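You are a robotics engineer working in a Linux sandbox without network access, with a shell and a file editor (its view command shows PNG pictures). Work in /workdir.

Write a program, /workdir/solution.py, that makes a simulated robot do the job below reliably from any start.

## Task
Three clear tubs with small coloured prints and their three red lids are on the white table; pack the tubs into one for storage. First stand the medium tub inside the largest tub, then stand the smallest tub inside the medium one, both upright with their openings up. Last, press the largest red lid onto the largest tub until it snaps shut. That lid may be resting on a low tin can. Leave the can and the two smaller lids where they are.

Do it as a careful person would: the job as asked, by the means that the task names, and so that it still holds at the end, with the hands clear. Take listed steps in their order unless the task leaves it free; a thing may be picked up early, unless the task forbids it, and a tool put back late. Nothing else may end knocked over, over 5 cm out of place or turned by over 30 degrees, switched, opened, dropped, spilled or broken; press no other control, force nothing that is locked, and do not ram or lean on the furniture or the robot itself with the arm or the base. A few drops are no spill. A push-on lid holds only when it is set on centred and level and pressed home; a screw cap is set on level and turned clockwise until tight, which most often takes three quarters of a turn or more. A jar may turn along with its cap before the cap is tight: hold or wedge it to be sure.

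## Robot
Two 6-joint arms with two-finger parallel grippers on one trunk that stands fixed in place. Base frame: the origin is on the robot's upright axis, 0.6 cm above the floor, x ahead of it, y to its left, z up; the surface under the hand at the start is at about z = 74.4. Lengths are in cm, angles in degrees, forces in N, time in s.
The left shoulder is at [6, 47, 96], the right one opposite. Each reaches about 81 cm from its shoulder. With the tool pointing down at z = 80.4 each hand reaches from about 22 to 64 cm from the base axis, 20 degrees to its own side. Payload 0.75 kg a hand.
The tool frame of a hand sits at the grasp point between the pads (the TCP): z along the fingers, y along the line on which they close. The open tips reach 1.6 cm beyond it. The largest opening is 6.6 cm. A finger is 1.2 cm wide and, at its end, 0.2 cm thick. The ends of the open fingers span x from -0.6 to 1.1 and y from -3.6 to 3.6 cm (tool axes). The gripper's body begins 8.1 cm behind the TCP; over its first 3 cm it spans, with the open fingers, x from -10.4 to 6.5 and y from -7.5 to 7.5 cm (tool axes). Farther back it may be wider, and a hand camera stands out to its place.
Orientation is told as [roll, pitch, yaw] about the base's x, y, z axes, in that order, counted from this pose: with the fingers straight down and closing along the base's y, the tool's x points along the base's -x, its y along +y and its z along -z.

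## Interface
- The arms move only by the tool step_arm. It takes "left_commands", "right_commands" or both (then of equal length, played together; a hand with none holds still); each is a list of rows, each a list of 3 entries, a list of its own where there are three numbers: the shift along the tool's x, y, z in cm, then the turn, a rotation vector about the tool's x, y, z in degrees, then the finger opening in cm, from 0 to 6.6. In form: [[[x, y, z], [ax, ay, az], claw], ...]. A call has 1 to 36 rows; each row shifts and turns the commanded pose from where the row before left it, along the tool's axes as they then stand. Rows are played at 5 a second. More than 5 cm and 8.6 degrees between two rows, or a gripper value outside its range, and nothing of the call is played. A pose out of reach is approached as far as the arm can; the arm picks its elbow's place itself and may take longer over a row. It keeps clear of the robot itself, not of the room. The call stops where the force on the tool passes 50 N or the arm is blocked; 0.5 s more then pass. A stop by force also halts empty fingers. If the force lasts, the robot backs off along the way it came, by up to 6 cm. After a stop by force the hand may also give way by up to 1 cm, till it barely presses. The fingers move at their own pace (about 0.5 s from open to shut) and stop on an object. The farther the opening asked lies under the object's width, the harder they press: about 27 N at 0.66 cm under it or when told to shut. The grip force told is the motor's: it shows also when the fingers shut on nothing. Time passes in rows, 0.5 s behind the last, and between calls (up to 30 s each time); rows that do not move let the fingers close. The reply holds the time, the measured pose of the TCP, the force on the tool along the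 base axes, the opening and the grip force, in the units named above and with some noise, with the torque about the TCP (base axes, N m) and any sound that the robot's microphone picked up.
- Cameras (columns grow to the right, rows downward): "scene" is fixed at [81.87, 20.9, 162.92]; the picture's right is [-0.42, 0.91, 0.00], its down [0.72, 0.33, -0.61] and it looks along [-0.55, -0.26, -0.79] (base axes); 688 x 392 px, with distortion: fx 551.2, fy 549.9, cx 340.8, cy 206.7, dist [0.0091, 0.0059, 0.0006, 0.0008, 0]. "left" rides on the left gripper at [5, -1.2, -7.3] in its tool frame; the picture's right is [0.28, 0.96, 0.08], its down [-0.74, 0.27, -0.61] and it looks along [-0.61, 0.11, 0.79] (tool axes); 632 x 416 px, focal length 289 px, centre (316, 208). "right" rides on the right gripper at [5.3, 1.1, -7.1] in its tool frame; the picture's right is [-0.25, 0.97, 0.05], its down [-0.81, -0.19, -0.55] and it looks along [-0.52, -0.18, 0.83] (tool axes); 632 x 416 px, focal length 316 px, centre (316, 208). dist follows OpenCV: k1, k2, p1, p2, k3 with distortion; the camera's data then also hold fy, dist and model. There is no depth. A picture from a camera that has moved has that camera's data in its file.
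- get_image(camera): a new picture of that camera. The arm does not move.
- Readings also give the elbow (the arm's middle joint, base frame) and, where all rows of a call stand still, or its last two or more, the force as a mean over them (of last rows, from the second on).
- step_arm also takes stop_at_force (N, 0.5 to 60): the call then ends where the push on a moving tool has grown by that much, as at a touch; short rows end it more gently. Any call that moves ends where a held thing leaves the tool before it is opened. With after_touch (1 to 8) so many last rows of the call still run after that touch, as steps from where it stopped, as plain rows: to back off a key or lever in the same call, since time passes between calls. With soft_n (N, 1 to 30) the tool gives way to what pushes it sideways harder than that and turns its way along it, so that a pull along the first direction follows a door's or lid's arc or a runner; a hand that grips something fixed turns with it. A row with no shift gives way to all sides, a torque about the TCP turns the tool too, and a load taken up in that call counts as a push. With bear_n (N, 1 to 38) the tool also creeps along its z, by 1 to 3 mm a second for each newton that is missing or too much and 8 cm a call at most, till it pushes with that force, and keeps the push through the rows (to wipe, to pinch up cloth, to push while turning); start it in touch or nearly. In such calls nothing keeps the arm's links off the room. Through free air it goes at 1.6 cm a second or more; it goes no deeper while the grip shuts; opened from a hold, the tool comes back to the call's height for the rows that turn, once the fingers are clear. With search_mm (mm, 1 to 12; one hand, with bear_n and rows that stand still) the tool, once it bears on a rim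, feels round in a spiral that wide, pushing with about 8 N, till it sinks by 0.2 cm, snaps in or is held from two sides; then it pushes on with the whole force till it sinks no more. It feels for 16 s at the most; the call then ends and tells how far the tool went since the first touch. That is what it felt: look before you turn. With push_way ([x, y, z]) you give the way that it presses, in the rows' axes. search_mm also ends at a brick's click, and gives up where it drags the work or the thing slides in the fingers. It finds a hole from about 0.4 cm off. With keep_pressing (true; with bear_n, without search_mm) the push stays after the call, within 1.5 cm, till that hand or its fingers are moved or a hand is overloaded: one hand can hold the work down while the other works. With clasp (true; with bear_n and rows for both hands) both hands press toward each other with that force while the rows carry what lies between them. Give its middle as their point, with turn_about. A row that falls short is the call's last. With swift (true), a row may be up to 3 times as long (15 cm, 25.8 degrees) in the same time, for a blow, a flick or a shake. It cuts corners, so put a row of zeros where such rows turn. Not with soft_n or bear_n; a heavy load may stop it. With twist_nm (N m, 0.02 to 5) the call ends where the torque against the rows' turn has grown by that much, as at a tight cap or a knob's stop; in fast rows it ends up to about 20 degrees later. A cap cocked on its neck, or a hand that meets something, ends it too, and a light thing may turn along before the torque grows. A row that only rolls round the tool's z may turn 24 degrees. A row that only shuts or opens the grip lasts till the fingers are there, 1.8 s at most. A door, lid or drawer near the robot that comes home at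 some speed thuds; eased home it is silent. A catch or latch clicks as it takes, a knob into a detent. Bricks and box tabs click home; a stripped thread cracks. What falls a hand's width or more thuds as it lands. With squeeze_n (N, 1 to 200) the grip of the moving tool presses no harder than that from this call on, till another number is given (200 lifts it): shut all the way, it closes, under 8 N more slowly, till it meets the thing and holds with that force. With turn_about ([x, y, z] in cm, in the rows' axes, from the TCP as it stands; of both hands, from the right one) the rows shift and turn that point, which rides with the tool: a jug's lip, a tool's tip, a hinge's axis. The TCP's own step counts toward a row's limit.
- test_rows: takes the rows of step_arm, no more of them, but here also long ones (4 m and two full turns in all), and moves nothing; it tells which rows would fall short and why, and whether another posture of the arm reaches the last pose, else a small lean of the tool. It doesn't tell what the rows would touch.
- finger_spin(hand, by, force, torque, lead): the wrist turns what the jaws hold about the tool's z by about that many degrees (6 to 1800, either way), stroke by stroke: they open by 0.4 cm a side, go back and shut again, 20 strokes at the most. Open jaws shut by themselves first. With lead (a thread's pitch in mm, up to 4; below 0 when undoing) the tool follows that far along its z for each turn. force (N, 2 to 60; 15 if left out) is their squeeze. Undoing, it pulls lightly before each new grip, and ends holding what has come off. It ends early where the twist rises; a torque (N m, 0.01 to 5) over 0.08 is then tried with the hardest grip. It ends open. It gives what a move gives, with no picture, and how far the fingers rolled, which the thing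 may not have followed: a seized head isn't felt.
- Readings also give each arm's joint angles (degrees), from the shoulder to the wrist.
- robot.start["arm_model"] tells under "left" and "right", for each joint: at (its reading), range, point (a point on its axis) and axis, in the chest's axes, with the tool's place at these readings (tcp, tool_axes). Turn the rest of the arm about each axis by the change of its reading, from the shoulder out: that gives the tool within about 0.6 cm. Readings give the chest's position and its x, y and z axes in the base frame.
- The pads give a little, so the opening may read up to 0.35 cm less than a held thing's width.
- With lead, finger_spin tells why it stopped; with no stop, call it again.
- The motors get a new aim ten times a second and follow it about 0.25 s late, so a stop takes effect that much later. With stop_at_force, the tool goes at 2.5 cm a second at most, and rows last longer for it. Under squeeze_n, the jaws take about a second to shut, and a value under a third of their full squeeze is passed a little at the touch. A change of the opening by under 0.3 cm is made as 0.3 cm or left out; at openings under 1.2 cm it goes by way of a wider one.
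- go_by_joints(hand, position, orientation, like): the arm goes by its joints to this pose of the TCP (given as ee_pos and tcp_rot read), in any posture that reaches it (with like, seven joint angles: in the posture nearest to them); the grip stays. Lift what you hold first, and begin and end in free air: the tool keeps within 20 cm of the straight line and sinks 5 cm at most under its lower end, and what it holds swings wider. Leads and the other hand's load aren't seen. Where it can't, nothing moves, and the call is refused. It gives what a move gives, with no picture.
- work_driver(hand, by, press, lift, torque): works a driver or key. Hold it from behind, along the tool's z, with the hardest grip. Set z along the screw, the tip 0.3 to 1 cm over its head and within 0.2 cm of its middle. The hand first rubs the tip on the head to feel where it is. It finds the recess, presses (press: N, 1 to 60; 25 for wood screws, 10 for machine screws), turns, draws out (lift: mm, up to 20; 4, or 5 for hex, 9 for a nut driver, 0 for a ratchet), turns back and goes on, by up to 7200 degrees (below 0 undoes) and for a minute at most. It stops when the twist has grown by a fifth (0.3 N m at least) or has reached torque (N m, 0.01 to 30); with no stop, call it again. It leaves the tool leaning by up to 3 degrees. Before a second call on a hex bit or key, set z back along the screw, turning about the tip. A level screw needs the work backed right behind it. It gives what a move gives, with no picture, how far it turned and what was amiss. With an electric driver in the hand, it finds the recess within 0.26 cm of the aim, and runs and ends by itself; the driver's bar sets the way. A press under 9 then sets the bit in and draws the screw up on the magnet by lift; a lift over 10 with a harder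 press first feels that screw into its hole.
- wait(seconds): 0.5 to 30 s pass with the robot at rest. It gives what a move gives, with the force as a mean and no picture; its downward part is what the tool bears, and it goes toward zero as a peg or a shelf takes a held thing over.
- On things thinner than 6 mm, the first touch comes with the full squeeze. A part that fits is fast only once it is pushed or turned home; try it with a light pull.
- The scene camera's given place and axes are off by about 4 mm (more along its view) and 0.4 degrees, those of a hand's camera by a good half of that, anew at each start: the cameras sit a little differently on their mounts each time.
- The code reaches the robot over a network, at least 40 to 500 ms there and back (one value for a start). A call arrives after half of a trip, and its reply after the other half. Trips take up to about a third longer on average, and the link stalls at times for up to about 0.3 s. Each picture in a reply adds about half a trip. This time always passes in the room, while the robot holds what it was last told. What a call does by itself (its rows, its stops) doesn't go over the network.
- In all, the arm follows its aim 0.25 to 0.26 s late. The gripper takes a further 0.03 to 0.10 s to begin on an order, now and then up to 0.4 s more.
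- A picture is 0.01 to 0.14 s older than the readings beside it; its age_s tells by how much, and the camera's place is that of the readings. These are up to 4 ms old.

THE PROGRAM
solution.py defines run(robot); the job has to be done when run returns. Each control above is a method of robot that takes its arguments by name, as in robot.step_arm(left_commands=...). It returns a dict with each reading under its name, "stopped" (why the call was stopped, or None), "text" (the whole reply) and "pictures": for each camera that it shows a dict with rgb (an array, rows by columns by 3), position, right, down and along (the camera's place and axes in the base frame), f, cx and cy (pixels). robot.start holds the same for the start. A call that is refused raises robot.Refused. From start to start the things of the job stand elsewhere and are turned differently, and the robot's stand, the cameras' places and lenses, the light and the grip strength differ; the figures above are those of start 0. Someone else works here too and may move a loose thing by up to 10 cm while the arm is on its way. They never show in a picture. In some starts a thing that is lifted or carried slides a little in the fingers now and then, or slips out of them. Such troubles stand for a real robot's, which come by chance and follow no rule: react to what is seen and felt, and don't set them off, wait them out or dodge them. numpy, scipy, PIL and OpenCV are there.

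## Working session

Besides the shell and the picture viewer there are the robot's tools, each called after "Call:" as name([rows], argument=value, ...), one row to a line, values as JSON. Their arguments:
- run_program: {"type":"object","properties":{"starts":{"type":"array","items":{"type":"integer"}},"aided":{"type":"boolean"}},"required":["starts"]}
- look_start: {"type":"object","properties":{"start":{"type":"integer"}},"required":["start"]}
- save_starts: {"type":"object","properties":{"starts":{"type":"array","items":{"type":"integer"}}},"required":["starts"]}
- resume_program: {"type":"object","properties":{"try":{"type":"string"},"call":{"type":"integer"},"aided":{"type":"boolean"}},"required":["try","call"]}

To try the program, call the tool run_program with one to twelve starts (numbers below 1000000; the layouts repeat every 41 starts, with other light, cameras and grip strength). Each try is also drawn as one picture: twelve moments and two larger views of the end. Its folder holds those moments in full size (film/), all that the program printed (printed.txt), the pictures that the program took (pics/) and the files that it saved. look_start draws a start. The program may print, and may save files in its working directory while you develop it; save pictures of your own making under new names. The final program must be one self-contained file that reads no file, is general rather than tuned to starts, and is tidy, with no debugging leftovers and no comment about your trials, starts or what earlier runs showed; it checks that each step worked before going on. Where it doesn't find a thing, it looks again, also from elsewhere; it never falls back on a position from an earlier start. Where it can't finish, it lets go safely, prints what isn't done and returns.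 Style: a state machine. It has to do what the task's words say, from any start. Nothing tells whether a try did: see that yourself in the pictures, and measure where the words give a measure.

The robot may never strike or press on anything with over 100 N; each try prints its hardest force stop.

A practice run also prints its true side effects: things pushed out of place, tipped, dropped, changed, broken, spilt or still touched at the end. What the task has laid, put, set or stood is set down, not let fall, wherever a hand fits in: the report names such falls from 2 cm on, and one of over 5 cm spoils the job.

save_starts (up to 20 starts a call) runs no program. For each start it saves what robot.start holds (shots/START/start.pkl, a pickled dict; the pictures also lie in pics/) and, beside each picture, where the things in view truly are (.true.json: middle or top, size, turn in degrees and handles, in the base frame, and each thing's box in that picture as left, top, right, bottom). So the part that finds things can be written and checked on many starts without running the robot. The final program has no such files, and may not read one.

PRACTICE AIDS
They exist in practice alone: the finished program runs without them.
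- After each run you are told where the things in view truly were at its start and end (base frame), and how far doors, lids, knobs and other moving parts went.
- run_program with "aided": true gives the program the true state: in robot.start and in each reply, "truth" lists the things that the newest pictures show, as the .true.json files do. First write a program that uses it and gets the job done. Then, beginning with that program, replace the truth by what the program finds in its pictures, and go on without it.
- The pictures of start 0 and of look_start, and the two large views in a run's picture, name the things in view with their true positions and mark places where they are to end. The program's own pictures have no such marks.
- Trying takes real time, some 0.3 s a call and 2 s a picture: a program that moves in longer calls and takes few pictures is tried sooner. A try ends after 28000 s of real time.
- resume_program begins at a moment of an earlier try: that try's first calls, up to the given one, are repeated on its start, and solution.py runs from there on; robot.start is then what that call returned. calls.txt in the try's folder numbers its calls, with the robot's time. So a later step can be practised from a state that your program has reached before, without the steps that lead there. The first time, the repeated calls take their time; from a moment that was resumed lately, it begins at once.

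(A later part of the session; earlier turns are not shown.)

```bash
cd /workdir; cat src/p3_room.py src/p4_arm.py
```

```text
# ------------------------------------------------------------------------------------------------
# The room
# ------------------------------------------------------------------------------------------------

class Ground(NamedTuple):
    """Masks of a picture: the table's outline, what is low or bare, and what is too dark to tell."""
    outline: np.ndarray
    low: np.ndarray
    dark: np.ndarray


def find_ground(view):
    """Grow the table from around the red lids over everything that is smooth and light; None without a lid."""
    image = blur(view.rgb, 1.5) + 8
    light = np.log(image.mean(2))
    tint = np.dstack([np.log(image[..., 2] / image[..., :2].mean(2)), np.log(image[..., 0] / image[..., 1])])
    red = cv2.morphologyEx(redness_of(view)[1], cv2.MORPH_OPEN, np.ones((9, 9)))
    bright = light > np.percentile(light, 85) - 0.8
    edges = ((ndi.gaussian_gradient_magnitude(light, 1.0) > 0.02)
             | (ndi.gaussian_gradient_magnitude(tint[..., 0], 2.0) > 0.005))
    labels, count = ndi.label(~grow(edges | ~bright, 5))
    votes = np.bincount(labels[grow(red, 61) & ~grow(red, 21)], minlength=count + 1)
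    votes[0] = 0
    if votes.max() < 100:
        return None
    colour = np.median(tint[labels == votes.argmax()], 0)
    table = np.isin(labels, [i for i in np.flatnonzero(votes > 0.15 * votes.max())
                             if norm(np.median(tint[labels == i], 0) - colour) < 0.025])
    weight = blur(table, 20)[..., None] + 1e-3
    expected = (blur(tint * table[..., None], 20) + 1e-3 * colour) / weight
    unlike = norm(blur(tint - expected, 1.0))
    outline = np.zeros(light.shape, np.uint8)
    cv2.fillConvexPoly(outline, cv2.convexHull(cv2.findNonZero(grow(table, 9).astype(np.uint8))), 1)
    dark = grow(~grow(bright | (unlike > 0.25), 5), 11)
    foreign = grow(~grow((unlike < 0.028) | table | dark | grow(red, 15), 7), 7)
    foreign = ~grow(~grow(foreign, 15), 15) & ~table
    return Ground(outline > 0, ~foreign & ~dark, dark)


class Room:
    """What the arms have to keep clear of: the robot's own platform, and whatever stands tall on the table."""
    CELL = 1.5
    CORNER = np.array([-30.0, -141.0, TABLE])
    SHAPE = (92, 189, 32)
    PLATFORM = np.array([[-25.0, -61.0, 70.0], [17.5, 60.5, 83.5]])

    def __init__(self):
        self.cells = self.CORNER + self.CELL * np.moveaxis(np.indices(self.SHAPE), 0, -1)
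        self.bare = np.zeros(self.SHAPE[:2], bool)
        self.covered = np.zeros(self.SHAPE[:2], bool)
        self.possible = self.cells[..., 2] <= TABLE + TALL
        self.to_solid = self.to_unseen = np.full(self.SHAPE, 99.0)

    def carve(self, view, ground):
        """Things stand on the table, so a column is empty from the lowest cell up that shows bare table."""
        outline, low, dark = (view.read(mask.astype(np.float32), self.cells) > 0.5 for mask in ground)
        empty = np.logical_or.accumulate(outline & low, axis=2)
        self.possible &= ~empty
        self.bare |= empty[..., 0]
        self.covered |= (outline & ~low & ~dark)[..., 0]

    def measure(self, places):
        """Work out the distances to what is tall, which the things of the job are not."""
        tall = self.possible & self.possible[..., 6:7]
        for kind, disc in places.items():
            tall &= apart(self.cells, disc.centre) > kind.radius + 2
        self.to_solid, self.to_unseen = (
            ndi.distance_transform_edt(~cells, self.CELL) if cells.any() else np.full(self.SHAPE, 99.0)
            for cells in (tall & self.covered[..., None], tall))

    def look_up(self, field, points):
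        index = np.moveaxis((points - self.CORNER) / self.CELL, -1, 0)
        return ndi.map_coordinates(field, index[:field.ndim], order=1, mode="nearest")

    def to_platform(self, points):
        return norm(points - np.clip(points, *self.PLATFORM))

    def crowding(self, points, radii):
        """A cost that grows as a set of balls (last axis) nears anything tall, unseen or of the robot."""
        solid, unseen, platform = ((distance - radii).min(-1) for distance in (
            self.look_up(self.to_solid, points), self.look_up(self.to_unseen, points), self.to_platform(points)))
        return (shortfall(solid, 8, 3) + 0.5 * np.minimum(shortfall(unseen, 3, 5), 1.5)
                + shortfall(platform, 4, 2) + np.where(platform < 0.5, np.inf, 0))

    def free_spots(self, radius, taken):
        """Places on the bare table with room for a thing of this radius."""
        spots = self.cells[::2, ::2, 0].reshape(-1, 3)
        good = self.look_up(ndi.distance_transform_edt(self.bare, self.CELL), spots) > radius + 3
        for centre in taken:
            good &= apart(spots, centre) > radius + 11
        return spots[good]


def shortfall(value, wanted, scale):
    """A cost of zero from the wanted value up, and of one at a scale below it."""
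    return (np.maximum(wanted - value, 0) / scale) ** 2


# ------------------------------------------------------------------------------------------------
# The arms
# ------------------------------------------------------------------------------------------------

UPPER_ARM, FOREARM, WRIST, ELBOW_OFFSET = 30.6, 30.0, 19.98, 11.3
DOWN = np.diag([-1.0, 1.0, -1.0])  # tool axes at zero roll, pitch and yaw
FLANGE = turn("zy", 0, -90) @ DOWN
JOINT_RANGE = np.array([[-170, -70, 25, -110, 16, -172], [170, 68, 165, 110, 124, 172]])
FINGERS_OPEN = 6.6
HAND_BALLS = np.array([  # x, y, z in tool axes, and radius
    [0.3, 0, 0.5, 1.3], [0.3, 0, -2, 2.4], [0, 0, -5.5, 3.8], [0, 5.5, -9.8, 2.5], [0, -5.5, -9.8, 2.5],
    [-7.6, 0, -10, 3.2], [-3, 0, -11.5, 3.5], [4, 0, -9.7, 2.8], [0, 0, -15, 4], [0, 0, -20, 4]])


class Setback(Exception):
    """A step did not work out as planned."""


class Arm:
    """Kinematics of one arm.

    A station gives a pose as the wrist's bearing, distance and height from the shoulder, the tool's roll and
    pitch, and its yaw against that bearing. Straight lines between stations keep a held thing level.
    """

    def __init__(self, shoulder):
        self.shoulder = shoulder

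    def station_of(self, pose):
        x, y, z = np.moveaxis(pose.backed(WRIST).place - self.shoulder, -1, 0)
        roll, pitch, yaw = Rot.from_matrix(pose.axes @ DOWN).as_euler("xyz", degrees=True).T
        bearing = np.degrees(np.arctan2(y, x))
        return np.stack([bearing, np.hypot(x, y), z, roll, pitch, wrap(yaw - bearing)], -1)

    @staticmethod
    def joints_at(station):
        bearing, out, up, roll, pitch, yaw = station.T
        reach, rise = np.hypot(out, up), np.degrees(np.arctan2(up, out))
        upper, fore = (rise + side * np.degrees(np.arccos(np.clip((a * a + reach ** 2 - b * b) / (2 * a * reach), -1, 1)))
                       for side, a, b in ((1, UPPER_ARM, FOREARM), (-1, FOREARM, UPPER_ARM)))
        wrist = Rot.from_matrix(turn("zy", 0, fore) @ turn("xyz", roll, pitch, yaw) @ DOWN @ FLANGE.T)
        arm = np.stack([bearing, 90 - ELBOW_OFFSET - upper, upper - fore + ELBOW_OFFSET], -1)
        return np.concatenate([arm, wrist.as_euler("XYX", degrees=True)], -1)

    def elbow_at(self, joints):
        return self.shoulder + UPPER_ARM * turn("ZY", joints[..., 0], joints[..., 1] + ELBOW_OFFSET - 90)[..., 0]

    def pose_at(self, joints):
        fore = turn("ZY", joints[..., 0], joints[..., 1] + joints[..., 2] - 90)
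        axes = fore @ turn("XYX", *joints.T[3:]) @ FLANGE
        return Pose(self.elbow_at(joints) + FOREARM * fore[..., 0] + WRIST * axes[..., 2], axes)

    def balls_at(self, joints, load):
        """Balls that cover the hand, its load (balls in tool axes) and the arm's links, for rows of joints."""
        pose, elbow, balls = self.pose_at(joints), self.elbow_at(joints), np.r_[HAND_BALLS, load]
        links = [elbow + (end - elbow) * share for end, shares in (
            (pose.backed(WRIST).place, np.arange(0, 1, 0.15)), (self.shoulder, (0.2, 0.4))) for share in shares]
        points = np.concatenate([pose.place[:, None] + balls[:, :3] @ pose.axes.swapaxes(1, 2), np.stack(links, 1)], 1)
        return points, np.r_[balls[:, 3], np.full(len(links), 3.5)]


def joint_margin(joints):
    return np.minimum(joints - JOINT_RANGE[0], JOINT_RANGE[1] - joints).min(-1)


def stride(a, b):
    """How many rows a straight move between two stations takes at full pace."""
    bearing, out, up, roll, pitch, yaw = b - a
    shift = norm([np.radians(bearing) * (max(a[1], b[1]) + 5), out, up])
    return max(shift / 2.5, norm([roll, pitch]) / 4, abs(yaw) / 7, abs(yaw + bearing) / 7)


def sweep(stations, pace=1.0):
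    """The stations of every row on the way through the given ones, the first included."""
    legs = [np.linspace(a, b, int(stride(a, b) / pace) + 2)[1:] for a, b in zip(stations, stations[1:])]
    return np.concatenate([[stations[0]], *legs])


class Link:
    """The robot, with its latest readings."""

    def __init__(self, robot):
        self.robot = robot
        self.reply = robot.start

    def call(self, control, **arguments):
        self.reply = getattr(self.robot, control)(**arguments)
        return self.reply

    def picture(self, camera):
        return self.robot.get_image(camera=camera)["pictures"][camera]


class Hand(Arm):
    """One arm in motion. Its soft joints trail their command, so each is led by the lag that it has shown."""

    def __init__(self, link, side):
        start = link.robot.start
        super().__init__(np.add(start["chest position"], start["arm_model"][side]["point"][1]))
        self.link, self.side = link, side
        self.camera_shift = camera_shift(View(start["pictures"][side]), self.pose)
        self.opening = FINGERS_OPEN
        self.lags = np.array([[-0.18, -2.7, -0.7, -0.1, -0.3, -0.2], [0.18, -0.1, 0.1, 0.1, 0.25, 0.2]])
        self.command = self.joints

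    def reading(self, name):
        return np.array(self.link.reply[f"{self.side}_{name}"], float)

    @property
    def pose(self):
        return Pose(self.reading("ee_pos"), turn("xyz", *self.reading("tcp_rot")) @ DOWN)

    @property
    def station(self):
        return self.station_of(self.pose)

    @property
    def joints(self):
        return self.joints_at(self.station)

    def view(self):
        return View(self.link.picture(self.side), self.pose.axes @ self.camera_shift)

    def anchor(self):
        """Rise a little by an absolute move, after which the commanded pose is known exactly."""
        pose = self.pose.moved(2 * UP)
        try:
            self.link.call("go_by_joints", hand=self.side, position=pose.place.tolist(),
                           orientation=self.reading("tcp_rot").tolist(), like=self.reading("joint angles").tolist())
        except self.link.robot.Refused:
            pose = self.pose
        self.command = self.joints_at(self.station_of(pose))

    @staticmethod
    def lag_scale(joints):
        """The shoulder's lag grows with the arm's overhang; the other joints' lags stay as they are."""
        overhang = (UPPER_ARM * np.sin(np.radians(joints[..., 1] + ELBOW_OFFSET))
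                    + FOREARM * np.sin(np.radians(joints[..., 1] + joints[..., 2])))
        return np.where(np.arange(6) == 1, overhang[..., None] / 55, 1.0)

    def rows_through(self, commands, longest=4.5, widest=8.0):
        """Rows from the present command through the given ones, cut into pieces that the robot accepts."""
        chain = [self.command]
        for joints in commands:
            a, b = self.pose_at(chain[-1]), self.pose_at(joints)
            swivel = np.degrees(Rot.from_matrix(a.axes.T @ b.axes).magnitude())
            pieces = int(max(norm(b.place - a.place) / longest, swivel / widest)) + 1
            chain += list(np.linspace(chain[-1], joints, pieces + 1)[1:])
        places, axes = self.pose_at(np.array(chain))
        shifts = np.einsum("nij,ni->nj", axes[:-1], np.diff(places, axis=0))
        turns = Rot.from_matrix(axes[:-1].swapaxes(1, 2) @ axes[1:]).as_rotvec(degrees=True)
        return [[s.tolist(), t.tolist(), float(self.opening)] for s, t in zip(shifts.round(6), turns.round(6))]

    def accepts(self, stations):
        """Whether the robot itself finds a way through these stations in reach and clear of its body."""
        rows = self.rows_through(self.joints_at(sweep([self.station, *stations], 4.0))[1:], 99, 180)
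        try:
            return "short" not in self.link.robot.test_rows(**{f"{self.side}_commands": rows})["text"]
        except self.link.robot.Refused:
            return True

    def play(self, commands):
        rows = self.rows_through(commands)
        for first in range(0, len(rows), 36):
            reply = self.link.call("step_arm", **{f"{self.side}_commands": rows[first:first + 36]})
            if reply["stopped"]:
                self.command = self.joints
                raise Setback(f"the {self.side} arm {reply['stopped']}")
            if "out of reach" in reply["text"]:
                self.anchor()
                raise Setback(f"the {self.side} arm fell short of its way")
        self.command = commands[-1]

    def follow(self, stations, pace=1.0, touching=False):
        """Move through stations. Unless the hand may be touching something, the lags are learned anew."""
        path = self.joints_at(sweep([self.station, *stations], pace))
        if joint_margin(path[-1]) < 0:
            raise Setback(f"a pose is beyond the {self.side} arm")
        way = np.clip(np.diff(path, axis=0) / 0.05, -1, 1)
        lead = (self.lags.mean(0) + way * np.diff(self.lags, axis=0) / 2) * self.lag_scale(path[1:])
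        self.play([*(path[1:] + lead), path[-1] + lead[-1]])
        trace('  move', self.side, self.pose.place, 'err', self.pose.place - self.pose_at(path[-1]).place, 'lag', self.command - self.joints, 'way', way[-1].round(), 'F', self.reading('contact_force'), 'w', self.reading('width'), 'j4 %.0f' % path[-1, 2], record=('lag', path[-2], path[-1], self.command, self.joints, touching))
        if not touching:
            lag = (self.command - self.joints) / self.lag_scale(path[-1])
            self.lags += 0.5 * np.clip(lag - self.lags, -0.8, 0.8) * (way[-1] == [[-1], [1]])

    def glide(self, pose, pace=0.6, touching=False):
        self.follow([self.station_of(pose)], pace, touching)

    def settle(self, pose, tolerance, tries=4):
        """Go to a pose, and again until the readings are within the tolerance of it."""
        for _ in range(tries):
            self.glide(pose)
            if norm(self.pose.place - pose.place) < tolerance:
                break

    def relax(self):
        """Command the pose that the arm is in, so that it no longer pushes."""
        self.play([self.joints + self.lags.mean(0) * self.lag_scale(self.joints)])

    def grip(self, opening):
        self.opening = opening
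        self.play([self.command] * 3)
        trace('  grip', opening, self.pose.place, 'w', self.reading('width'), self.reading('gripper_force'))
```

```bash
cd /workdir; cat src/p5_plan.py src/p6_job.py
```

```text
# ------------------------------------------------------------------------------------------------
# Planning
# ------------------------------------------------------------------------------------------------

CRUISE = 9.5      # height above the table at which a carried thing's foot clears the tubs
STANDOFF = 11.0   # from how far back along the fingers a thing is looked at
SPREAD = np.array([[0.3, 2, 0.3, 1.3], [0.3, -2, 0.3, 1.3], [0.3, 2.5, -3, 2.3], [0.3, -2.5, -3, 2.3]])  # open fingers


def fingertip(lean):
    """The lowest point between the fingertips, in tool axes, when the tool leans so far about its y."""
    return np.array([0.27 + 0.47 * np.clip(lean / 10, -1, 1), 0, 1.6])


class Hold(NamedTuple):
    """A way to hold a thing: the hand, its lean, and the thing's disc in tool axes."""
    hand: Hand
    lean: float
    disc: Disc

    @classmethod
    def at(cls, hand, lean, offset, bite):
        """The fingertips lie so far below the rim's plane, and the centre lies offset along the tool's y."""
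        axis = UP @ turn("zy", 0, -lean) @ DOWN
        return cls(hand, lean, Disc(fingertip(lean) + [0, offset, 0], axis).raised(bite))

    def pose(self, disc, yaw):
        """The tool's pose, for one yaw or many, when the held thing lies at this disc."""
        level = turn("zy", 0, -self.lean) @ DOWN
        axes = swing(UP, disc.axis) @ turn("zy", yaw, 0) @ swing(level @ self.disc.axis, UP) @ level
        return Pose(disc.centre - axes @ self.disc.centre, axes)

    def aside(self, pose, distance):
        """The pose shifted toward the held thing's side, which bares what lay under that thing to the camera."""
        return pose.moved(distance * np.sign(self.disc.centre[1]) * unit(pose.axes[..., 1] * [1, 1, 0]))

    def balls(self, kind):
        size = max(kind.height / 2, 1.5)
        ring = self.disc.raised(-kind.height / 2).centre + spokes(6, self.disc.axis) * (kind.radius + 0.7 - size)
        return np.c_[ring, np.full(6, size)]


class Transfer(NamedTuple):
    """How a thing gets from its place to a goal."""
    cost: float
    hold: Hold
    pick_yaw: float
    place_yaw: float
    goal: Disc


def peek(kind):
    """How far aside a held thing has to be for the large tub to be seen past it."""
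    return kind.radius + 3.5


class Planner:
    """Chooses holds, poses and ways by their reach and their distance from everything else."""
    LEANS = (0, 10, -10, 18, -18, 25, -25, 31, -31, -37)
    YAWS = np.arange(0.0, 360, 10)

    def __init__(self, hands, room, places):
        self.hands, self.room, self.places = hands, room, places
        self.table = TABLE
        self.shunned = []

    def shun(self, pose):
        """Make poses like this one dearer from now on."""
        self.shunned.append(pose)

    def hover(self, kind, disc):
        """The shift from a disc straight up to a thing's carrying height."""
        return max(self.table + CRUISE + kind.height - disc.centre[2], 2.5) * UP

    def lift(self, kind, disc):
        """The shift that takes a thing up from a disc, and away from the platform if that is close."""
        away = (disc.centre - np.clip(disc.centre, *Room.PLATFORM)) * [1, 1, 0]
        return self.hover(kind, disc) + unit(away) * max(kind.radius + 4 - norm(away), 0)

    def cost(self, hand, stations, load=SPREAD, handled=()):
        """What speaks against each station; the handled things are meant to be close to the fingers."""
        joints = hand.joints_at(stations)
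        margin = joint_margin(joints)
        points, radii = hand.balls_at(joints, load)
        cost = self.room.crowding(points, radii) + shortfall(margin, 20, 16) + np.where(margin < 3, np.inf, 0)
        tool = slice(0, len(HAND_BALLS) + len(load))
        cost += shortfall((apart(points, hand.shoulder) - radii)[:, tool].min(1), 12, 2)
        for kind, disc in self.places.items():
            some = slice(3, len(HAND_BALLS)) if kind in handled else tool
            beside = np.maximum(apart(points[:, some], disc.centre) - kind.radius - 0.4, 0)
            above = np.maximum(points[:, some, 2] - disc.centre[2], 0)
            cost += shortfall((np.hypot(beside, above) - radii[some]).min(1), 2, 0.8)
        return cost

    def pose_cost(self, hand, poses, load=SPREAD, handled=()):
        """For each yaw, the cost of the worst of these poses."""
        cost = np.max([self.cost(hand, hand.station_of(pose), load, handled) for pose in poses], 0)
        for other in self.shunned:
            alike = np.einsum("nij,ij->n", poses[0].axes, other.axes) > 2.3
            cost += 0.8 * alike * (apart(poses[0].place, other.place) < 12)
        return cost + 0.2 * (hand.station_of(poses[0])[:, 5] / 160) ** 2

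    def transfers(self, kind, source, goal, onto_tub):
        """Ways to pinch a thing at the source and set it down at the goal, the best first."""
        options = []
        for hand in self.hands:
            if max(apart(hand.shoulder, disc.centre) for disc in (source, goal)) > 76:
                continue
            for lean, side in lattice(self.LEANS, (1, -1)):
                hold = Hold.at(hand, lean, side * kind.radius, kind.bite)
                load, handled = hold.balls(kind), (kind, LARGE)
                pick, place = hold.pose(source, self.YAWS), hold.pose(goal, self.YAWS)
                above = place.moved(self.hover(kind, goal))
                picking = np.maximum(
                    self.pose_cost(hand, [pick.moved(self.lift(kind, source))], load, (kind,)),
                    self.pose_cost(hand, [pick, pick.backed(STANDOFF)], SPREAD, self.around(source)))
                placing = self.pose_cost(hand, [place, above, hold.aside(above, peek(kind) * onto_tub)], load, handled)
                swivel = abs(hand.station_of(pick)[:, None, 5] - hand.station_of(place)[:, 5])
                total = picking[:, None] + placing + swivel / 600 + (lean / (24 if lean > 0 else 32)) ** 2
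                i, j = np.unravel_index(total.argmin(), total.shape)
                options.append(Transfer(total[i, j], hold, self.YAWS[i], self.YAWS[j], goal))
        return sorted((o for o in options if np.isfinite(o.cost)), key=lambda o: o.cost)

    def around(self, disc):
        """The things that lie in, on or around the one at this disc."""
        return [kind for kind, other in self.places.items() if apart(other.centre, disc.centre) < LARGE.radius]

    def relays(self, kind, source, goal, taken):
        """Ways to a free spot on the table from which the goal can be served, costed for both legs."""
        spots = self.room.free_spots(kind.radius, taken)
        first, second = (min(self.hands, key=lambda h: apart(h.shoulder, disc.centre)) for disc in (source, goal))
        strain = np.maximum(abs(apart(spots, first.shoulder) - 42), abs(apart(spots, second.shoulder) - 42))
        strain += 3 * self.room.crowding(spots[:, None] + 10 * UP, 10)
        options = []
        for _ in range(min(4, len(spots))):
            spot = Disc(np.r_[spots[strain.argmin(), :2], self.table + kind.height])
            strain[apart(spots, spot.centre) < 7] += 99
            for onward in self.transfers(kind, spot, goal, True)[:1]:
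                options += [o._replace(cost=o.cost + onward.cost + 3) for o in self.transfers(kind, source, spot, False)]
        return options

    def pointings(self, disc, standoff):
        """Holds and yaws with which shut fingers point at a disc's centre, and from the standoff: the best first."""
        options = []
        for hand in self.hands:
            for lean in (0, 6, 12, 18, 24, 30, 36):
                hold = Hold.at(hand, lean, 0, 0)
                pose = hold.pose(disc, self.YAWS)
                cost = self.pose_cost(hand, [pose, pose.backed(standoff)], SPREAD, self.around(disc)) + (lean / 24) ** 2
                options.append((cost.min(), hold, self.YAWS[cost.argmin()]))
        return [option[1:] for option in sorted(options, key=lambda o: o[0]) if np.isfinite(option[0])]

    def route(self, hand, start, end, load=SPREAD):
        """Stations that lead from start to end: directly, or by a swing that is higher or nearer to the shoulder."""
        routes = [[end]]
        for rise, out in lattice((0, 5, 10, 16, 22), (0, 1, 22, 30, 38, 46, 54)):
            legs = np.array([start, start, end, end])
            legs[:, 2] = max(start[2], end[2]) + rise
            legs[1:3, 1] = (start[1], end[1])[out] if out < 2 else out
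            legs[:, 1] = np.minimum(legs[:, 1], np.sqrt(max(58 ** 2 - legs[0, 2] ** 2, 1)))
            routes += [[*legs[1:3], end], [*legs, end]]

        def dearness(stations):
            path = sweep([start, *stations])
            cost = self.cost(hand, path[1:], load)
            return cost.max() + 0.1 * cost.sum() + 0.02 * len(path)

        return min(routes, key=dearness)


# ------------------------------------------------------------------------------------------------
# The job
# ------------------------------------------------------------------------------------------------

PARKED = np.array([0.0, 24, 32, 0, 0, 0])  # station: drawn in, and higher than anything on the table
NESTED = {MEDIUM: FLOOR + MEDIUM.height - LARGE.height,  # where each rim ends, counted from the large tub's
          SMALL: 2 * FLOOR + SMALL.height - LARGE.height,
          LID: LID_RESTING}
PATIENCE = 16  # setbacks after which the job is given up


class Job:
    """The state machine. Each state is a method that returns the next one; a Setback leads to recover.

    begin > survey (> search) > plan > approach > grasp > carry, and from there
      with a tub:          nest > inspect > plan
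      with the lid:        lay_lid > seat_lid > press > finish
      for the other hand:  put_down > plan
    """

    def __init__(self, robot):
        self.link = Link(robot)
        self.hands = [Hand(self.link, side) for side in ("left", "right")]
        self.room = Room()
        self.places = {}  # kind: where it was last seen lying
        self.planner = Planner(self.hands, self.room, self.places)
        self.todo = [MEDIUM, SMALL, LID]
        self.leads, self.doubts = [], []
        self.hand = self.hands[0]  # the one at work
        self.transfer = self.hold = self.source = self.inner = None
        self.snapped = False

    def run(self):
        state, setbacks = self.begin, 0
        while state:
            trace('STATE', state.__name__, self.link.reply['time'])
            try:
                state = state()
            except (Setback, self.link.robot.Refused) as setback:
                print(f"{state.__name__}: {setback}")
                trace('SETBACK', state.__name__, str(setback))
                setbacks += 1
                state = self.recover if setbacks < PATIENCE else self.give_up if setbacks < PATIENCE + 3 else None
        self.report()

    def report(self):
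        steps = {MEDIUM: "the medium tub is not in the large one", SMALL: "the small tub is not in the medium one",
                 LID: "the large lid is not snapped on"}
        print("Not done: " + "; ".join(steps[kind] for kind in self.todo) if self.todo
              else "Done: the tubs are nested and the lid is snapped on.")

    @property
    def kind(self):
        return self.todo[0]

    # -- moving and looking --

    def travel(self, hand, station, load=SPREAD):
        route = self.planner.route(hand, hand.station, station, load)
        trace('  route', len(route), station)
        hand.follow(route)

    def park(self, but=None):
        for hand in self.hands:
            if hand is not but and stride(hand.station, PARKED) > 1:
                self.travel(hand, PARKED)

    def reach_out(self, hand, pose):
        """Bring an empty hand to a pose with its fingers open, the other hand being out of the way."""
        self.park(but=hand)
        self.hand, hand.opening = hand, FINGERS_OPEN
        self.travel(hand, hand.station_of(pose))

    def point_at(self, disc, standoff):
        """Bring the better hand to point at a disc from a standoff; gives its hold and yaw."""
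        for hold, yaw in self.planner.pointings(disc, standoff)[:4]:
            pose = hold.pose(disc, yaw).backed(standoff)
            self.park(but=hold.hand)
            if hold.hand.accepts([hold.hand.station_of(pose)]):
                self.reach_out(hold.hand, pose)
                return hold, yaw
        raise Setback("no hand gets there")

    def look(self, kind, reach, depth, view=None):
        """Measure a thing anew with the camera of the hand at work."""
        guess = self.places.pop(kind)
        disc = see(view or self.hand.view(), kind, guess, reach, depth)
        if disc is None:
            self.doubts.append((kind, guess.centre))
            self.planner.shun(self.hand.pose)
            raise Setback(f"the {kind.name} is not seen where it was")
        self.places[kind] = disc
        trace('  saw', kind.name, disc.centre, np.degrees(disc.axis[:2]), TRUE(kind))
        return disc

    def check_hold(self, view=None):
        """Make sure that the thing is still between the fingers, and measure how it lies there now."""
        if self.hand.reading("width") < 0.1:
            raise Setback(f"the {self.kind.name} is not in the fingers")
        pose = self.hand.pose
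        disc = see(view or self.hand.view(), self.kind, pose.to_base(self.hold.disc), 1.2, 1.2)
        trace('  held', None if disc is None else (pose.to_tool(disc).centre - self.transfer.hold.disc.centre, np.degrees(pose.to_tool(disc).axis - self.transfer.hold.disc.axis)), TRUE(self.kind))
        if disc is not None:
            self.hold = self.hold._replace(disc=pose.to_tool(disc))

    def let_go(self, opening):
        """Open the fingers a little and draw them up off the rim."""
        self.hand.grip(opening)
        self.hold = None
        self.hand.glide(self.hand.pose.moved(3.5 * UP), 0.2)

    def take_leads(self, view, ground):
        """Note where a picture from afar suggests the things, and settle those that are still missing."""
        self.leads += [*tub_leads(view, ground), *lid_leads(view)]

    def adopt_leads(self, least):
        """Give each missing thing its best lead that no other thing takes; tells whether the next step can start."""
        def worth(lead):
            return lead.score - 0.3 * sum(k is lead.kind and apart(c, lead.centre) < 3 for k, c in self.doubts)

        for lead in sorted(self.leads, key=worth, reverse=True):
            wanted = lead.kind in (LARGE, *self.todo) and lead.kind not in self.places and worth(lead) > least
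            if wanted and all(LID in (kind, lead.kind) or apart(disc.centre, lead.centre) > kind.radius + 2
                              for kind, disc in self.places.items()):
                self.places[lead.kind] = Disc(lead.centre)
                trace('  lead', lead.kind.name, lead.centre, worth(lead), TRUE(lead.kind))
        self.room.measure(self.places)
        return LARGE in self.places and self.kind in self.places

    # -- states --

    def begin(self):
        for hand in self.hands:
            hand.anchor()
        return self.survey

    def survey(self):
        """Look at the whole table with the arms out of the way."""
        self.park()
        pictures = [self.link.picture("scene")] + [self.link.robot.start["pictures"]["scene"]] * (not self.leads)
        self.leads = []
        for view in map(View, pictures):
            ground = find_ground(view)
            if ground:
                self.room.carve(view, ground)
            self.take_leads(view, ground)
        return self.plan if self.adopt_leads(0.7) else self.search

    def search(self):
        raise Setback("not found")

    def plan(self):
        """Choose the hand, the hold and the goal for the next thing."""
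        kind, planner = self.kind, self.planner
        if kind not in self.places or LARGE not in self.places:
            return self.survey
        source, goal = Disc(self.places[kind].centre), Disc(self.places[LARGE].centre).raised(NESTED[kind])
        options = planner.transfers(kind, source, goal, True)
        if not options or options[0].cost > 4:
            taken = [lead.centre for lead in self.leads if lead.kind is LID] + [d.centre for d in self.places.values()]
            options = sorted(options + planner.relays(kind, source, goal, taken), key=lambda o: o.cost)
        for option in options[:6]:
            hand, pick = option.hold.hand, option.hold.pose(source, option.pick_yaw)
            self.park(but=hand)
            trace('  option', hand.side, option.cost, option.hold.lean, option.hold.disc.centre, hand.station_of(pick), option.goal.centre)
            if hand.accepts([hand.station_of(pose) for pose in (pick.backed(STANDOFF), pick.moved(-0.5 * UP))]):
                self.transfer = option
                return self.approach
        del self.places[kind]
        self.doubts.append((kind, source.centre))
        raise Setback(f"no hand can bring the {kind.name} to the large tub")

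    def approach(self):
        """Come down over the thing's rim, looking again at each stage."""
        kind, hold, yaw = self.kind, self.transfer.hold, self.transfer.pick_yaw
        self.reach_out(hold.hand, hold.pose(Disc(self.places[kind].centre), yaw).backed(STANDOFF))
        disc = self.look(kind, 4.5, 3.7 if kind is LID else 2.0)
        self.hand.glide(hold.pose(disc.raised(2), yaw).backed(5))
        disc = self.look(kind, 1.5, 1.0)
        self.hand.opening = kind.opening
        self.hand.glide(hold.pose(disc.raised(2.5), yaw), 0.4)
        self.source = self.look(kind, 1.0, 0.6)
        return self.grasp

    def grasp(self):
        """Pinch the rim and lift the thing."""
        kind, hand = self.kind, self.hand
        pose = self.transfer.hold.pose(self.source.raised(2.5), self.transfer.pick_yaw).moved(-2.5 * UP)
        if kind is LID:
            hand.glide(pose.moved(-0.2 * UP), 0.15, touching=True)
            hand.relax()
            trace('  touch', hand.pose.place - pose.place, self.look(kind, 1, .6).centre - self.source.centre)
        else:
            self.planner.table = self.source.centre[2] - kind.height
            hand.glide(pose, 0.25, touching=True)
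        if hand.pose.place[2] > pose.place[2] + 0.6:
            raise Setback(f"the fingers do not get down over the {kind.name}")
        hand.grip(0.0)
        if not 0.1 < hand.reading("width") < 1.2:
            raise Setback(f"the fingers missed the rim of the {kind.name}")
        self.hold = self.transfer.hold
        del self.places[kind]
        hand.glide(pose.moved(self.planner.lift(kind, self.source)), 0.5)
        self.check_hold()
        return self.carry

    def carry(self):
        """Take the thing to beside the large tub, or to over its spot on the table."""
        kind, hold, goal = self.kind, self.hold, self.transfer.goal
        above = hold.pose(goal, self.transfer.place_yaw).moved(self.planner.hover(kind, goal))
        onto_tub = apart(goal.centre, self.places[LARGE].centre) < LARGE.radius
        self.travel(self.hand, self.hand.station_of(hold.aside(above, peek(kind) * onto_tub)), hold.balls(kind))
        view = self.hand.view()
        self.check_hold(view)
        if not onto_tub:
            return self.put_down
        self.look(LARGE, 4.5, 2.0, view)
        return self.lay_lid if kind is LID else self.nest

    def put_down(self):
        """Set the thing down at the transfer's goal."""
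        goal = self.transfer.goal
        self.hand.glide(self.hold.pose(goal.raised(0.4), self.transfer.place_yaw), 0.3, touching=True)
        self.places[self.kind] = goal
        self.let_go(2.5)
        return self.plan

    def nest(self):
        """Lower the tub into the large one, off centre by half the room that the outer finger needs."""
        kind, hand, yaw = self.kind, self.hand, self.transfer.place_yaw

        def over(disc, height, aside):
            return self.hold.aside(self.hold.pose(disc.raised(height), yaw), aside)

        entry = kind.height + 1.5
        hand.glide(over(self.places[LARGE], entry, peek(kind) - 1))
        view = hand.view()
        self.check_hold(view)
        mouth = self.look(LARGE, 1.5, 1.0, view)
        if kind is SMALL:
            inner = see(view, MEDIUM, mouth.raised(NESTED[MEDIUM]), 0.9, 0.3)
            mouth = mouth.moved(self.inner) if inner is None else inner.raised(-NESTED[MEDIUM])
        hand.settle(over(mouth, entry, 0.45), 0.3, 2)
        view = hand.view()
        self.check_hold(view)
        trace('  above', TRUE(LARGE), see(view, LARGE, self.places[LARGE], 1, .4))
        top = over(mouth, entry, 0.45)
        drop = entry - NESTED[kind] - 0.25 - 0.012 * abs(self.hold.lean)
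        hand.settle(top.moved(-0.7 * UP), 0.3, 2)
        hand.glide(top.moved((2 - drop) * UP), 0.3, touching=True)
        trace('  mid', self.check_hold(), TRUE(LARGE))
        hand.glide(top.moved(-drop * UP), 0.2, touching=True)
        trace('  low', self.check_hold(), TRUE(LARGE))
        self.let_go(1.1)
        return self.inspect

    def inspect(self):
        """See that the tub stands level on the bottom of the one around it."""
        self.hand.opening = FINGERS_OPEN
        self.hand.glide(self.hand.pose.backed(6.5))
        view = self.hand.view()
        guess = self.look(LARGE, 2.5, 1.0, view).raised(NESTED[self.kind])
        disc = see(view, self.kind, guess, 1.8, 0.6)
        trace('  inside', None if disc is None else (disc.centre - guess.centre, angle(disc.axis, guess.axis)), TRUE(self.kind))
        if disc is None:
            raise Setback(f"the {self.kind.name} is not seen inside the large tub")
        self.inner = (disc.centre - guess.centre) * [1, 1, 0]
        self.todo.pop(0)
        return self.plan

    def lay_lid(self):
        """Bring the lid over the rim, which it hides at the end, and let it settle there."""
        hand, yaw = self.hand, self.transfer.place_yaw
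        offsets, centres = [], []
        for aside, depth in ((9.0, 1.0), (6.5, 0.4), (4.5, 0.25), (3, .2)):
            pose = self.hold.pose(self.places[LARGE].raised(2.0), yaw)
            hand.glide(self.hold.aside(pose, aside), 0.3)
            view = hand.view()
            self.check_hold(view)
            centres.append(self.look(LARGE, 1.0, depth, view).centre)
            offsets.append(apart(hand.pose.place, pose.place))
        rim = Disc(np.polyfit(offsets, centres, 1)[1], self.places[LARGE].axis)
        self.places[LARGE] = rim
        hand.glide(self.hold.pose(rim.raised(1.8), yaw), 0.3)
        hand.settle(self.hold.pose(rim.raised(1.4), yaw), 0.1, 8)
        self.check_hold()
        trace('  before', rim.centre, hand.pose.to_base(self.hold.disc).centre - rim.centre, TRUE(LARGE))
        hand.grip(2.2)
        self.hold, self.places[LID] = None, rim.raised(LID_RESTING)
        return self.seat_lid

    def seat_lid(self):
        rim, lid = self.places[LARGE], self.look(LID, 2, 1.5)
        trace('  SEAT', lid.centre - rim.centre, np.degrees(lid.axis - rim.axis), TRUE(LARGE))
        self.hand.glide(self.hand.pose.moved(4 * UP), 0.3)
        return self.press

    def press(self):
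        """Push the lid's middle straight down with shut fingers, harder and harder, until it snaps."""
        hold, yaw = self.point_at(Disc(self.places[LID].centre), 8)
        hand = self.hand
        before = self.look(LID, 3, 2)
        hand.opening = 0.0
        hand.glide(hold.pose(before.raised(1.5), yaw), 0.4)
        hand.glide(hold.pose(before.raised(-LID.bite), yaw), 0.2, touching=True)
        rest, touch = hand.command, hand.pose
        for force in range(6, 50, 4):
            hand.play([rest + hand.yielding(force)] * 2)
            trace('  press', force, hand.pose.place - touch.place, hand.reading('contact_force'), 'snap' in self.link.reply["text"])
            self.snapped = "snap" in self.link.reply["text"]
            if self.snapped or norm(hand.reading("contact_force")) > 43:
                break
        trace('  pressed', hand.view() and TRUE(LID), TRUE(LARGE))
        hand.play([(rest + hand.command) / 2, rest])
        hand.glide(touch.moved(2 * UP), 0.3)
        hand.opening = FINGERS_OPEN
        hand.glide(hold.pose(before, yaw).backed(8))
        after = self.look(LID, 3, 2)
        trace('  AFTER', after.centre - before.centre, np.degrees(after.axis - before.axis), self.snapped)
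        if self.snapped:
            self.todo.pop(0)
        return self.finish

    def finish(self):
        self.park()

    def recover(self):
        """Get the hand clear, setting back what it still holds, and start the step afresh."""
        hand = self.hand
        if self.hold and hand.reading("width") > 0.1:
            kind, transfer = self.kind, self.transfer
            hand.glide(hand.pose.moved(self.planner.hover(kind, hand.pose.to_base(self.hold.disc))), 0.3)
            self.transfer = transfer._replace(goal=self.source, place_yaw=transfer.pick_yaw)
            above = self.hold.pose(self.source, transfer.pick_yaw).moved(self.planner.lift(kind, self.source))
            self.travel(hand, hand.station_of(above), self.hold.balls(kind))
            return self.put_down
        self.hold = None
        if hand.pose.place[2] < TABLE + 14:
            hand.grip(max(hand.opening, 1.5))
            hand.glide(hand.pose.moved(5 * UP), 0.3)
        return self.plan

    def give_up(self):
        return self.finish


def run(robot):
    Job(robot).run()
```

```bash
cd /workdir; cat dev/mk.sh dev/dbg.txt dev/ld.py dev/ed.py dev/common.py dev/b6.py dev/sheet.py; ls dev runs
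```

```text
# mk.sh [extra python text]  -> development build
cd /workdir; cat src/p*.py dev/dbg.txt > solution.py; printf '%s\n' "$1" >> solution.py; python3 -c "import solution"


# ---- development layer ----
import pickle, traceback
np.set_printoptions(precision=2, suppress=True, linewidth=250)
_LOG, _REC, _T = [], [], {}
def trace(*a, record=None):
    _LOG.append(' '.join(str(round(float(x), 2) if isinstance(x, (float, np.floating)) else x) for x in a).replace('array', '').replace('np.float64', ''))
    if record: _REC.append(record)
def TRUE(kind):
    t = _T.get(kind.name.replace(' tub', ' printed tub'))
    return '' if t is None else f"| true {t['centre'][:2]} {t['centre'][2] - t['size'][2] / 2 + kind.height:.1f} tilt {t['tilt']}"
_see = see
def see(view, kind, guess, reach, depth):
    d = _see(view, kind, guess, reach, depth)
    _REC.append(('see', view.n, kind.name, tuple(guess), reach, depth, d and tuple(d), dict(_T)))
    return d
_vinit = View.__init__
def _vi(s, picture, shift=0.0):
    _vinit(s, picture, shift); s.n = sum(r[0] == 'view' for r in _REC); _REC.append(('view', dict(s.__dict__))); _LOG.append(f'  view {s.n}')
View.__init__ = _vi
class _Proxy:
    def __init__(s, r): s.r = r; s.start = r.start; s.Refused = r.Refused; s.note(r.start)
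    def note(s, x):
        for t in x.get('truth') or []: _T[t['name']] = t
        extra = [l for l in x['text'].split('\n') if not l.startswith(('left_', 'right_', 'chest', 'time', 'every row')) and 'joints allow' not in l]
        if extra and not x.get('pictures'): _LOG.append('  TEXT ' + ' / '.join(extra)[:300])
        return x
    def __getattr__(s, n): return lambda **k: s.note(getattr(s.r, n)(**k))
def run(robot):
    try: MAIN(_Proxy(robot))
    except Exception: _LOG.append(traceback.format_exc()); raise
    finally: open('trace.txt', 'w').write('\n'.join(_LOG) + '\n'); pickle.dump(_REC, open('rec.pkl', 'wb'))
def MAIN(robot): Job(robot).run()
import sys,glob,time
from common import *
np.set_printoptions(precision=2,suppress=True,linewidth=200)
VERB=[False]
def trace(*a,record=None):
    if VERB[0]: print(*[round(float(x),2) if isinstance(x,(float,np.floating)) else x for x in a])
for f in sorted(glob.glob('/workdir/src/p*.py')): exec(compile(open(f).read(),f,'exec'))
NAME={LARGE:'large printed tub',MEDIUM:'medium printed tub',SMALL:'small printed tub',LID:'large lid'}
LAY=pickle.load(open('/workdir/dev/lay.pkl','rb'))
def true_top(T,k):
    t=T[NAME[k]];return np.r_[t['centre'][:2],t['centre'][2]-t['size'][2]/2+k.height]
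def sub(f,*pairs):
    f=f if '/' in f else '/workdir/src/'+f
    s=open(f).read()
    for a,b in pairs:
        assert s.count(a)>=1,(f,a)
        s=s.replace(a,b)
    open(f,'w').write(s)
def block(f,a,b,new):
    f=f if '/' in f else '/workdir/src/'+f
    s=open(f).read();i=s.index(a);j=s.index(b,i+1);open(f,'w').write(s[:i]+new+s[j:])
import pickle, json, glob, os, numpy as np, cv2
def load(s):
    d=pickle.load(open(f'/workdir/shots/{s}/start.pkl','rb'))
    T={}
    for c in ['scene','left','right']:
        for t in json.load(open(f'/workdir/shots/{s}/pics/000_{c}.true.json'))['things']:
            T.setdefault(t['name'],t)
    return d,T
def save(p,rgb): cv2.imwrite(p,np.ascontiguousarray(rgb[...,::-1]) if rgb.ndim==3 else rgb)
def grid(ims,n):
    h=max(i.shape[0] for i in ims); w=max(i.shape[1] for i in ims)
    r=(len(ims)+n-1)//n
    G=np.zeros((r*h,n*w,3),np.uint8)
    for k,i in enumerate(ims):
        if i.ndim==2: i=np.dstack([i]*3)
        G[k//n*h:k//n*h+i.shape[0],k%n*w:k%n*w+i.shape[1]]=i
    return G
from ld import *
SH={'left':np.array([6,47,96.]),'right':np.array([6,-47,96.])}
def true_clear(T,points,radii):
    best=(99,'')
    for n,t in T.items():
        if t['size'][2]<8: continue
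        c=np.array(t['centre']);h=np.array(t['size'])/2;q=(points-c)@turn('zy',t['yaw'],0)
        if 'box' in n: d=norm(np.maximum(abs(q)-h,0))
        elif 'funnel' in n: d=np.min([np.hypot(np.maximum(norm(q[...,:2])-r,0),np.maximum(q[...,2]+h[2]-z,0)) for r,z in ((6.7,1),(4,4),(1,12.5))],0)
        elif 'liquid' in n: d=np.hypot(np.maximum(norm(q[...,:2])-6,0),np.maximum(q[...,2]+h[2]-19,0))
        else: d=np.hypot(np.maximum(norm(q[...,:2])-h[0],0),np.maximum(q[...,2]-h[2],0))
        best=min(best,((d-radii).min(),n.split()[-1]))
    return best
if __name__=='__main__':
  ims=[];LE=pickle.load(open('leads.pkl','rb'))
  for s in eval(sys.argv[1]):
    d,_=load(s);T=LAY[s%41];v=View(d['pictures']['scene']);t0=time.time();g=find_ground(v);room=Room()
    if g is None: print(s,'no ground')
    else: room.carve(v,g)
    im=np.clip(v.rgb*190./np.percentile(v.rgb,90),0,255)
    if g: im[g.low&g.outline]*=[.7,1,.7];im[~g.low&~g.dark]*=[1,.6,1]
    ims.append(cv2.resize(im.astype(np.uint8),None,fx=.5,fy=.5,interpolation=cv2.INTER_AREA))
    hands=[Arm(SH[h]) for h in SH]
    for h,n in zip(hands,SH): h.side=n
    places={k:Disc(true_top(T,k) if NAME[k] in T else max((l for l in LE[s] if l[1]==k.name),key=lambda l:l[0])[2]+UP) for k in NAME}
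    room.measure(places);pl=Planner(hands,room,places);out=[];taken=[l[2] for l in LE[s] if l[1]=='large lid']+[p.centre for p in places.values()]
    for k,dz in ((MEDIUM,-.9),(SMALL,-1.8),(LID,.8)):
        goal=places[LARGE].raised(dz)
        for leg in range(2):
            o=pl.transfers(k,places[k],goal,True)
            if not o or o[0].cost>4: o=sorted(o+pl.relays(k,places[k],goal,taken),key=lambda o:o.cost)
            if not o: out.append(k.name+' NONE');break
            o=o[0];H=o.hold.hand;src=places.pop(k);a=o.hold.pose(src,o.pick_yaw);b=o.hold.pose(o.goal,o.place_yaw);a2=a.moved(pl.lift(k,src));b2=b.moved(pl.hover(k,o.goal));b3=o.hold.aside(b2,peek(k)*(o.goal is goal))
            st=H.station_of;rt=pl.route(H,st(a2),st(b3),o.hold.balls(k));park=np.array([0,24,32,0,0,0.])
            p1=sweep([park,*pl.route(H,park,st(a.backed(11))),st(a)]);p2=sweep([st(a),st(a2),*rt,st(b2),st(b)])
            c=min(true_clear(T,*H.balls_at(H.joints_at(p1),SPREAD)),true_clear(T,*H.balls_at(H.joints_at(p2),o.hold.balls(k))))
            out.append(f"{k.name[0] if k is not LID else 'L'} {H.side[0]} c{o.cost:.1f} l{o.hold.lean:.0f} y{st(a)[5]:.0f}/{st(b)[5]:.0f} m{joint_margin(H.joints_at(np.r_[p1,p2])).min():.0f}"+(f" rt{len(rt)}" if len(rt)>1 else '')+(f" !{c[1]} {c[0]:.1f}" if c[0]<4 else ''))
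            if o.goal is goal: break
            places[k]=o.goal
    p=pl.pointings(places[LARGE],8)
    print(s,' | '.join(out),'| P',(p[0][0].hand.side[0],p[0][0].lean) if p else None,'%.1fs'%(time.time()-t0))
  save('t.png',grid(ims[:30],5))
import sys; from common import *
def sheet(run,sel=None,cams=('left','right'),sc=.75,n=3,out='t.png'):
    fs=[f for f in sorted(glob.glob(f'/workdir/runs/{run}*/pics/*.png')) if any(c in f.split('/')[-1] for c in cams)]
    if sel: fs=[f for f in fs if sel[0]<=int(f.split('/')[-1].split('_')[0])<=sel[1]]
    ims=[]
    for f in fs[:12 if sc>.6 else 24]:
        i=cv2.imread(f)[...,::-1].astype(float);i=np.clip(i*200/np.percentile(i,90),0,255).astype(np.uint8)
        i=cv2.resize(i,None,fx=sc,fy=sc,interpolation=cv2.INTER_AREA);cv2.putText(i,f.split('/')[-1][:-4],(4,i.shape[0]-6),0,.5,(0,255,0));ims.append(i)
    save(out,grid(ims,n))
if __name__=='__main__':
    a=sys.argv;sheet(a[1],(int(a[2]),int(a[3])),a[4].split(',') if len(a)>4 else ('left','right'),*((float(a[5]),int(a[6])) if len(a)>5 else ()))
dev:
D.npy
a1.py
a10.py
a11.py
a12.py
a2.py
a3.py
a4.py
a5.py
a6.py
a7.py
a8.py
a9.py
b1.py
b2.py
b3.py
b4.py
b5.py
b6.py
common.py
dbg.txt
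ed.py
g0.png
g12.png
g18.png
g6.png
kin.py
lay.pkl
ld.py
leads.pkl
lib0.py
lib1.py
mk.sh
sheet.py
t.png
t2.png
vis0.py
vis1.py
w.npy

runs:
004_start0
005_start2
005_start3
009_start2
010_start2
011_start2
012_start2
013_start10
013_start3
```

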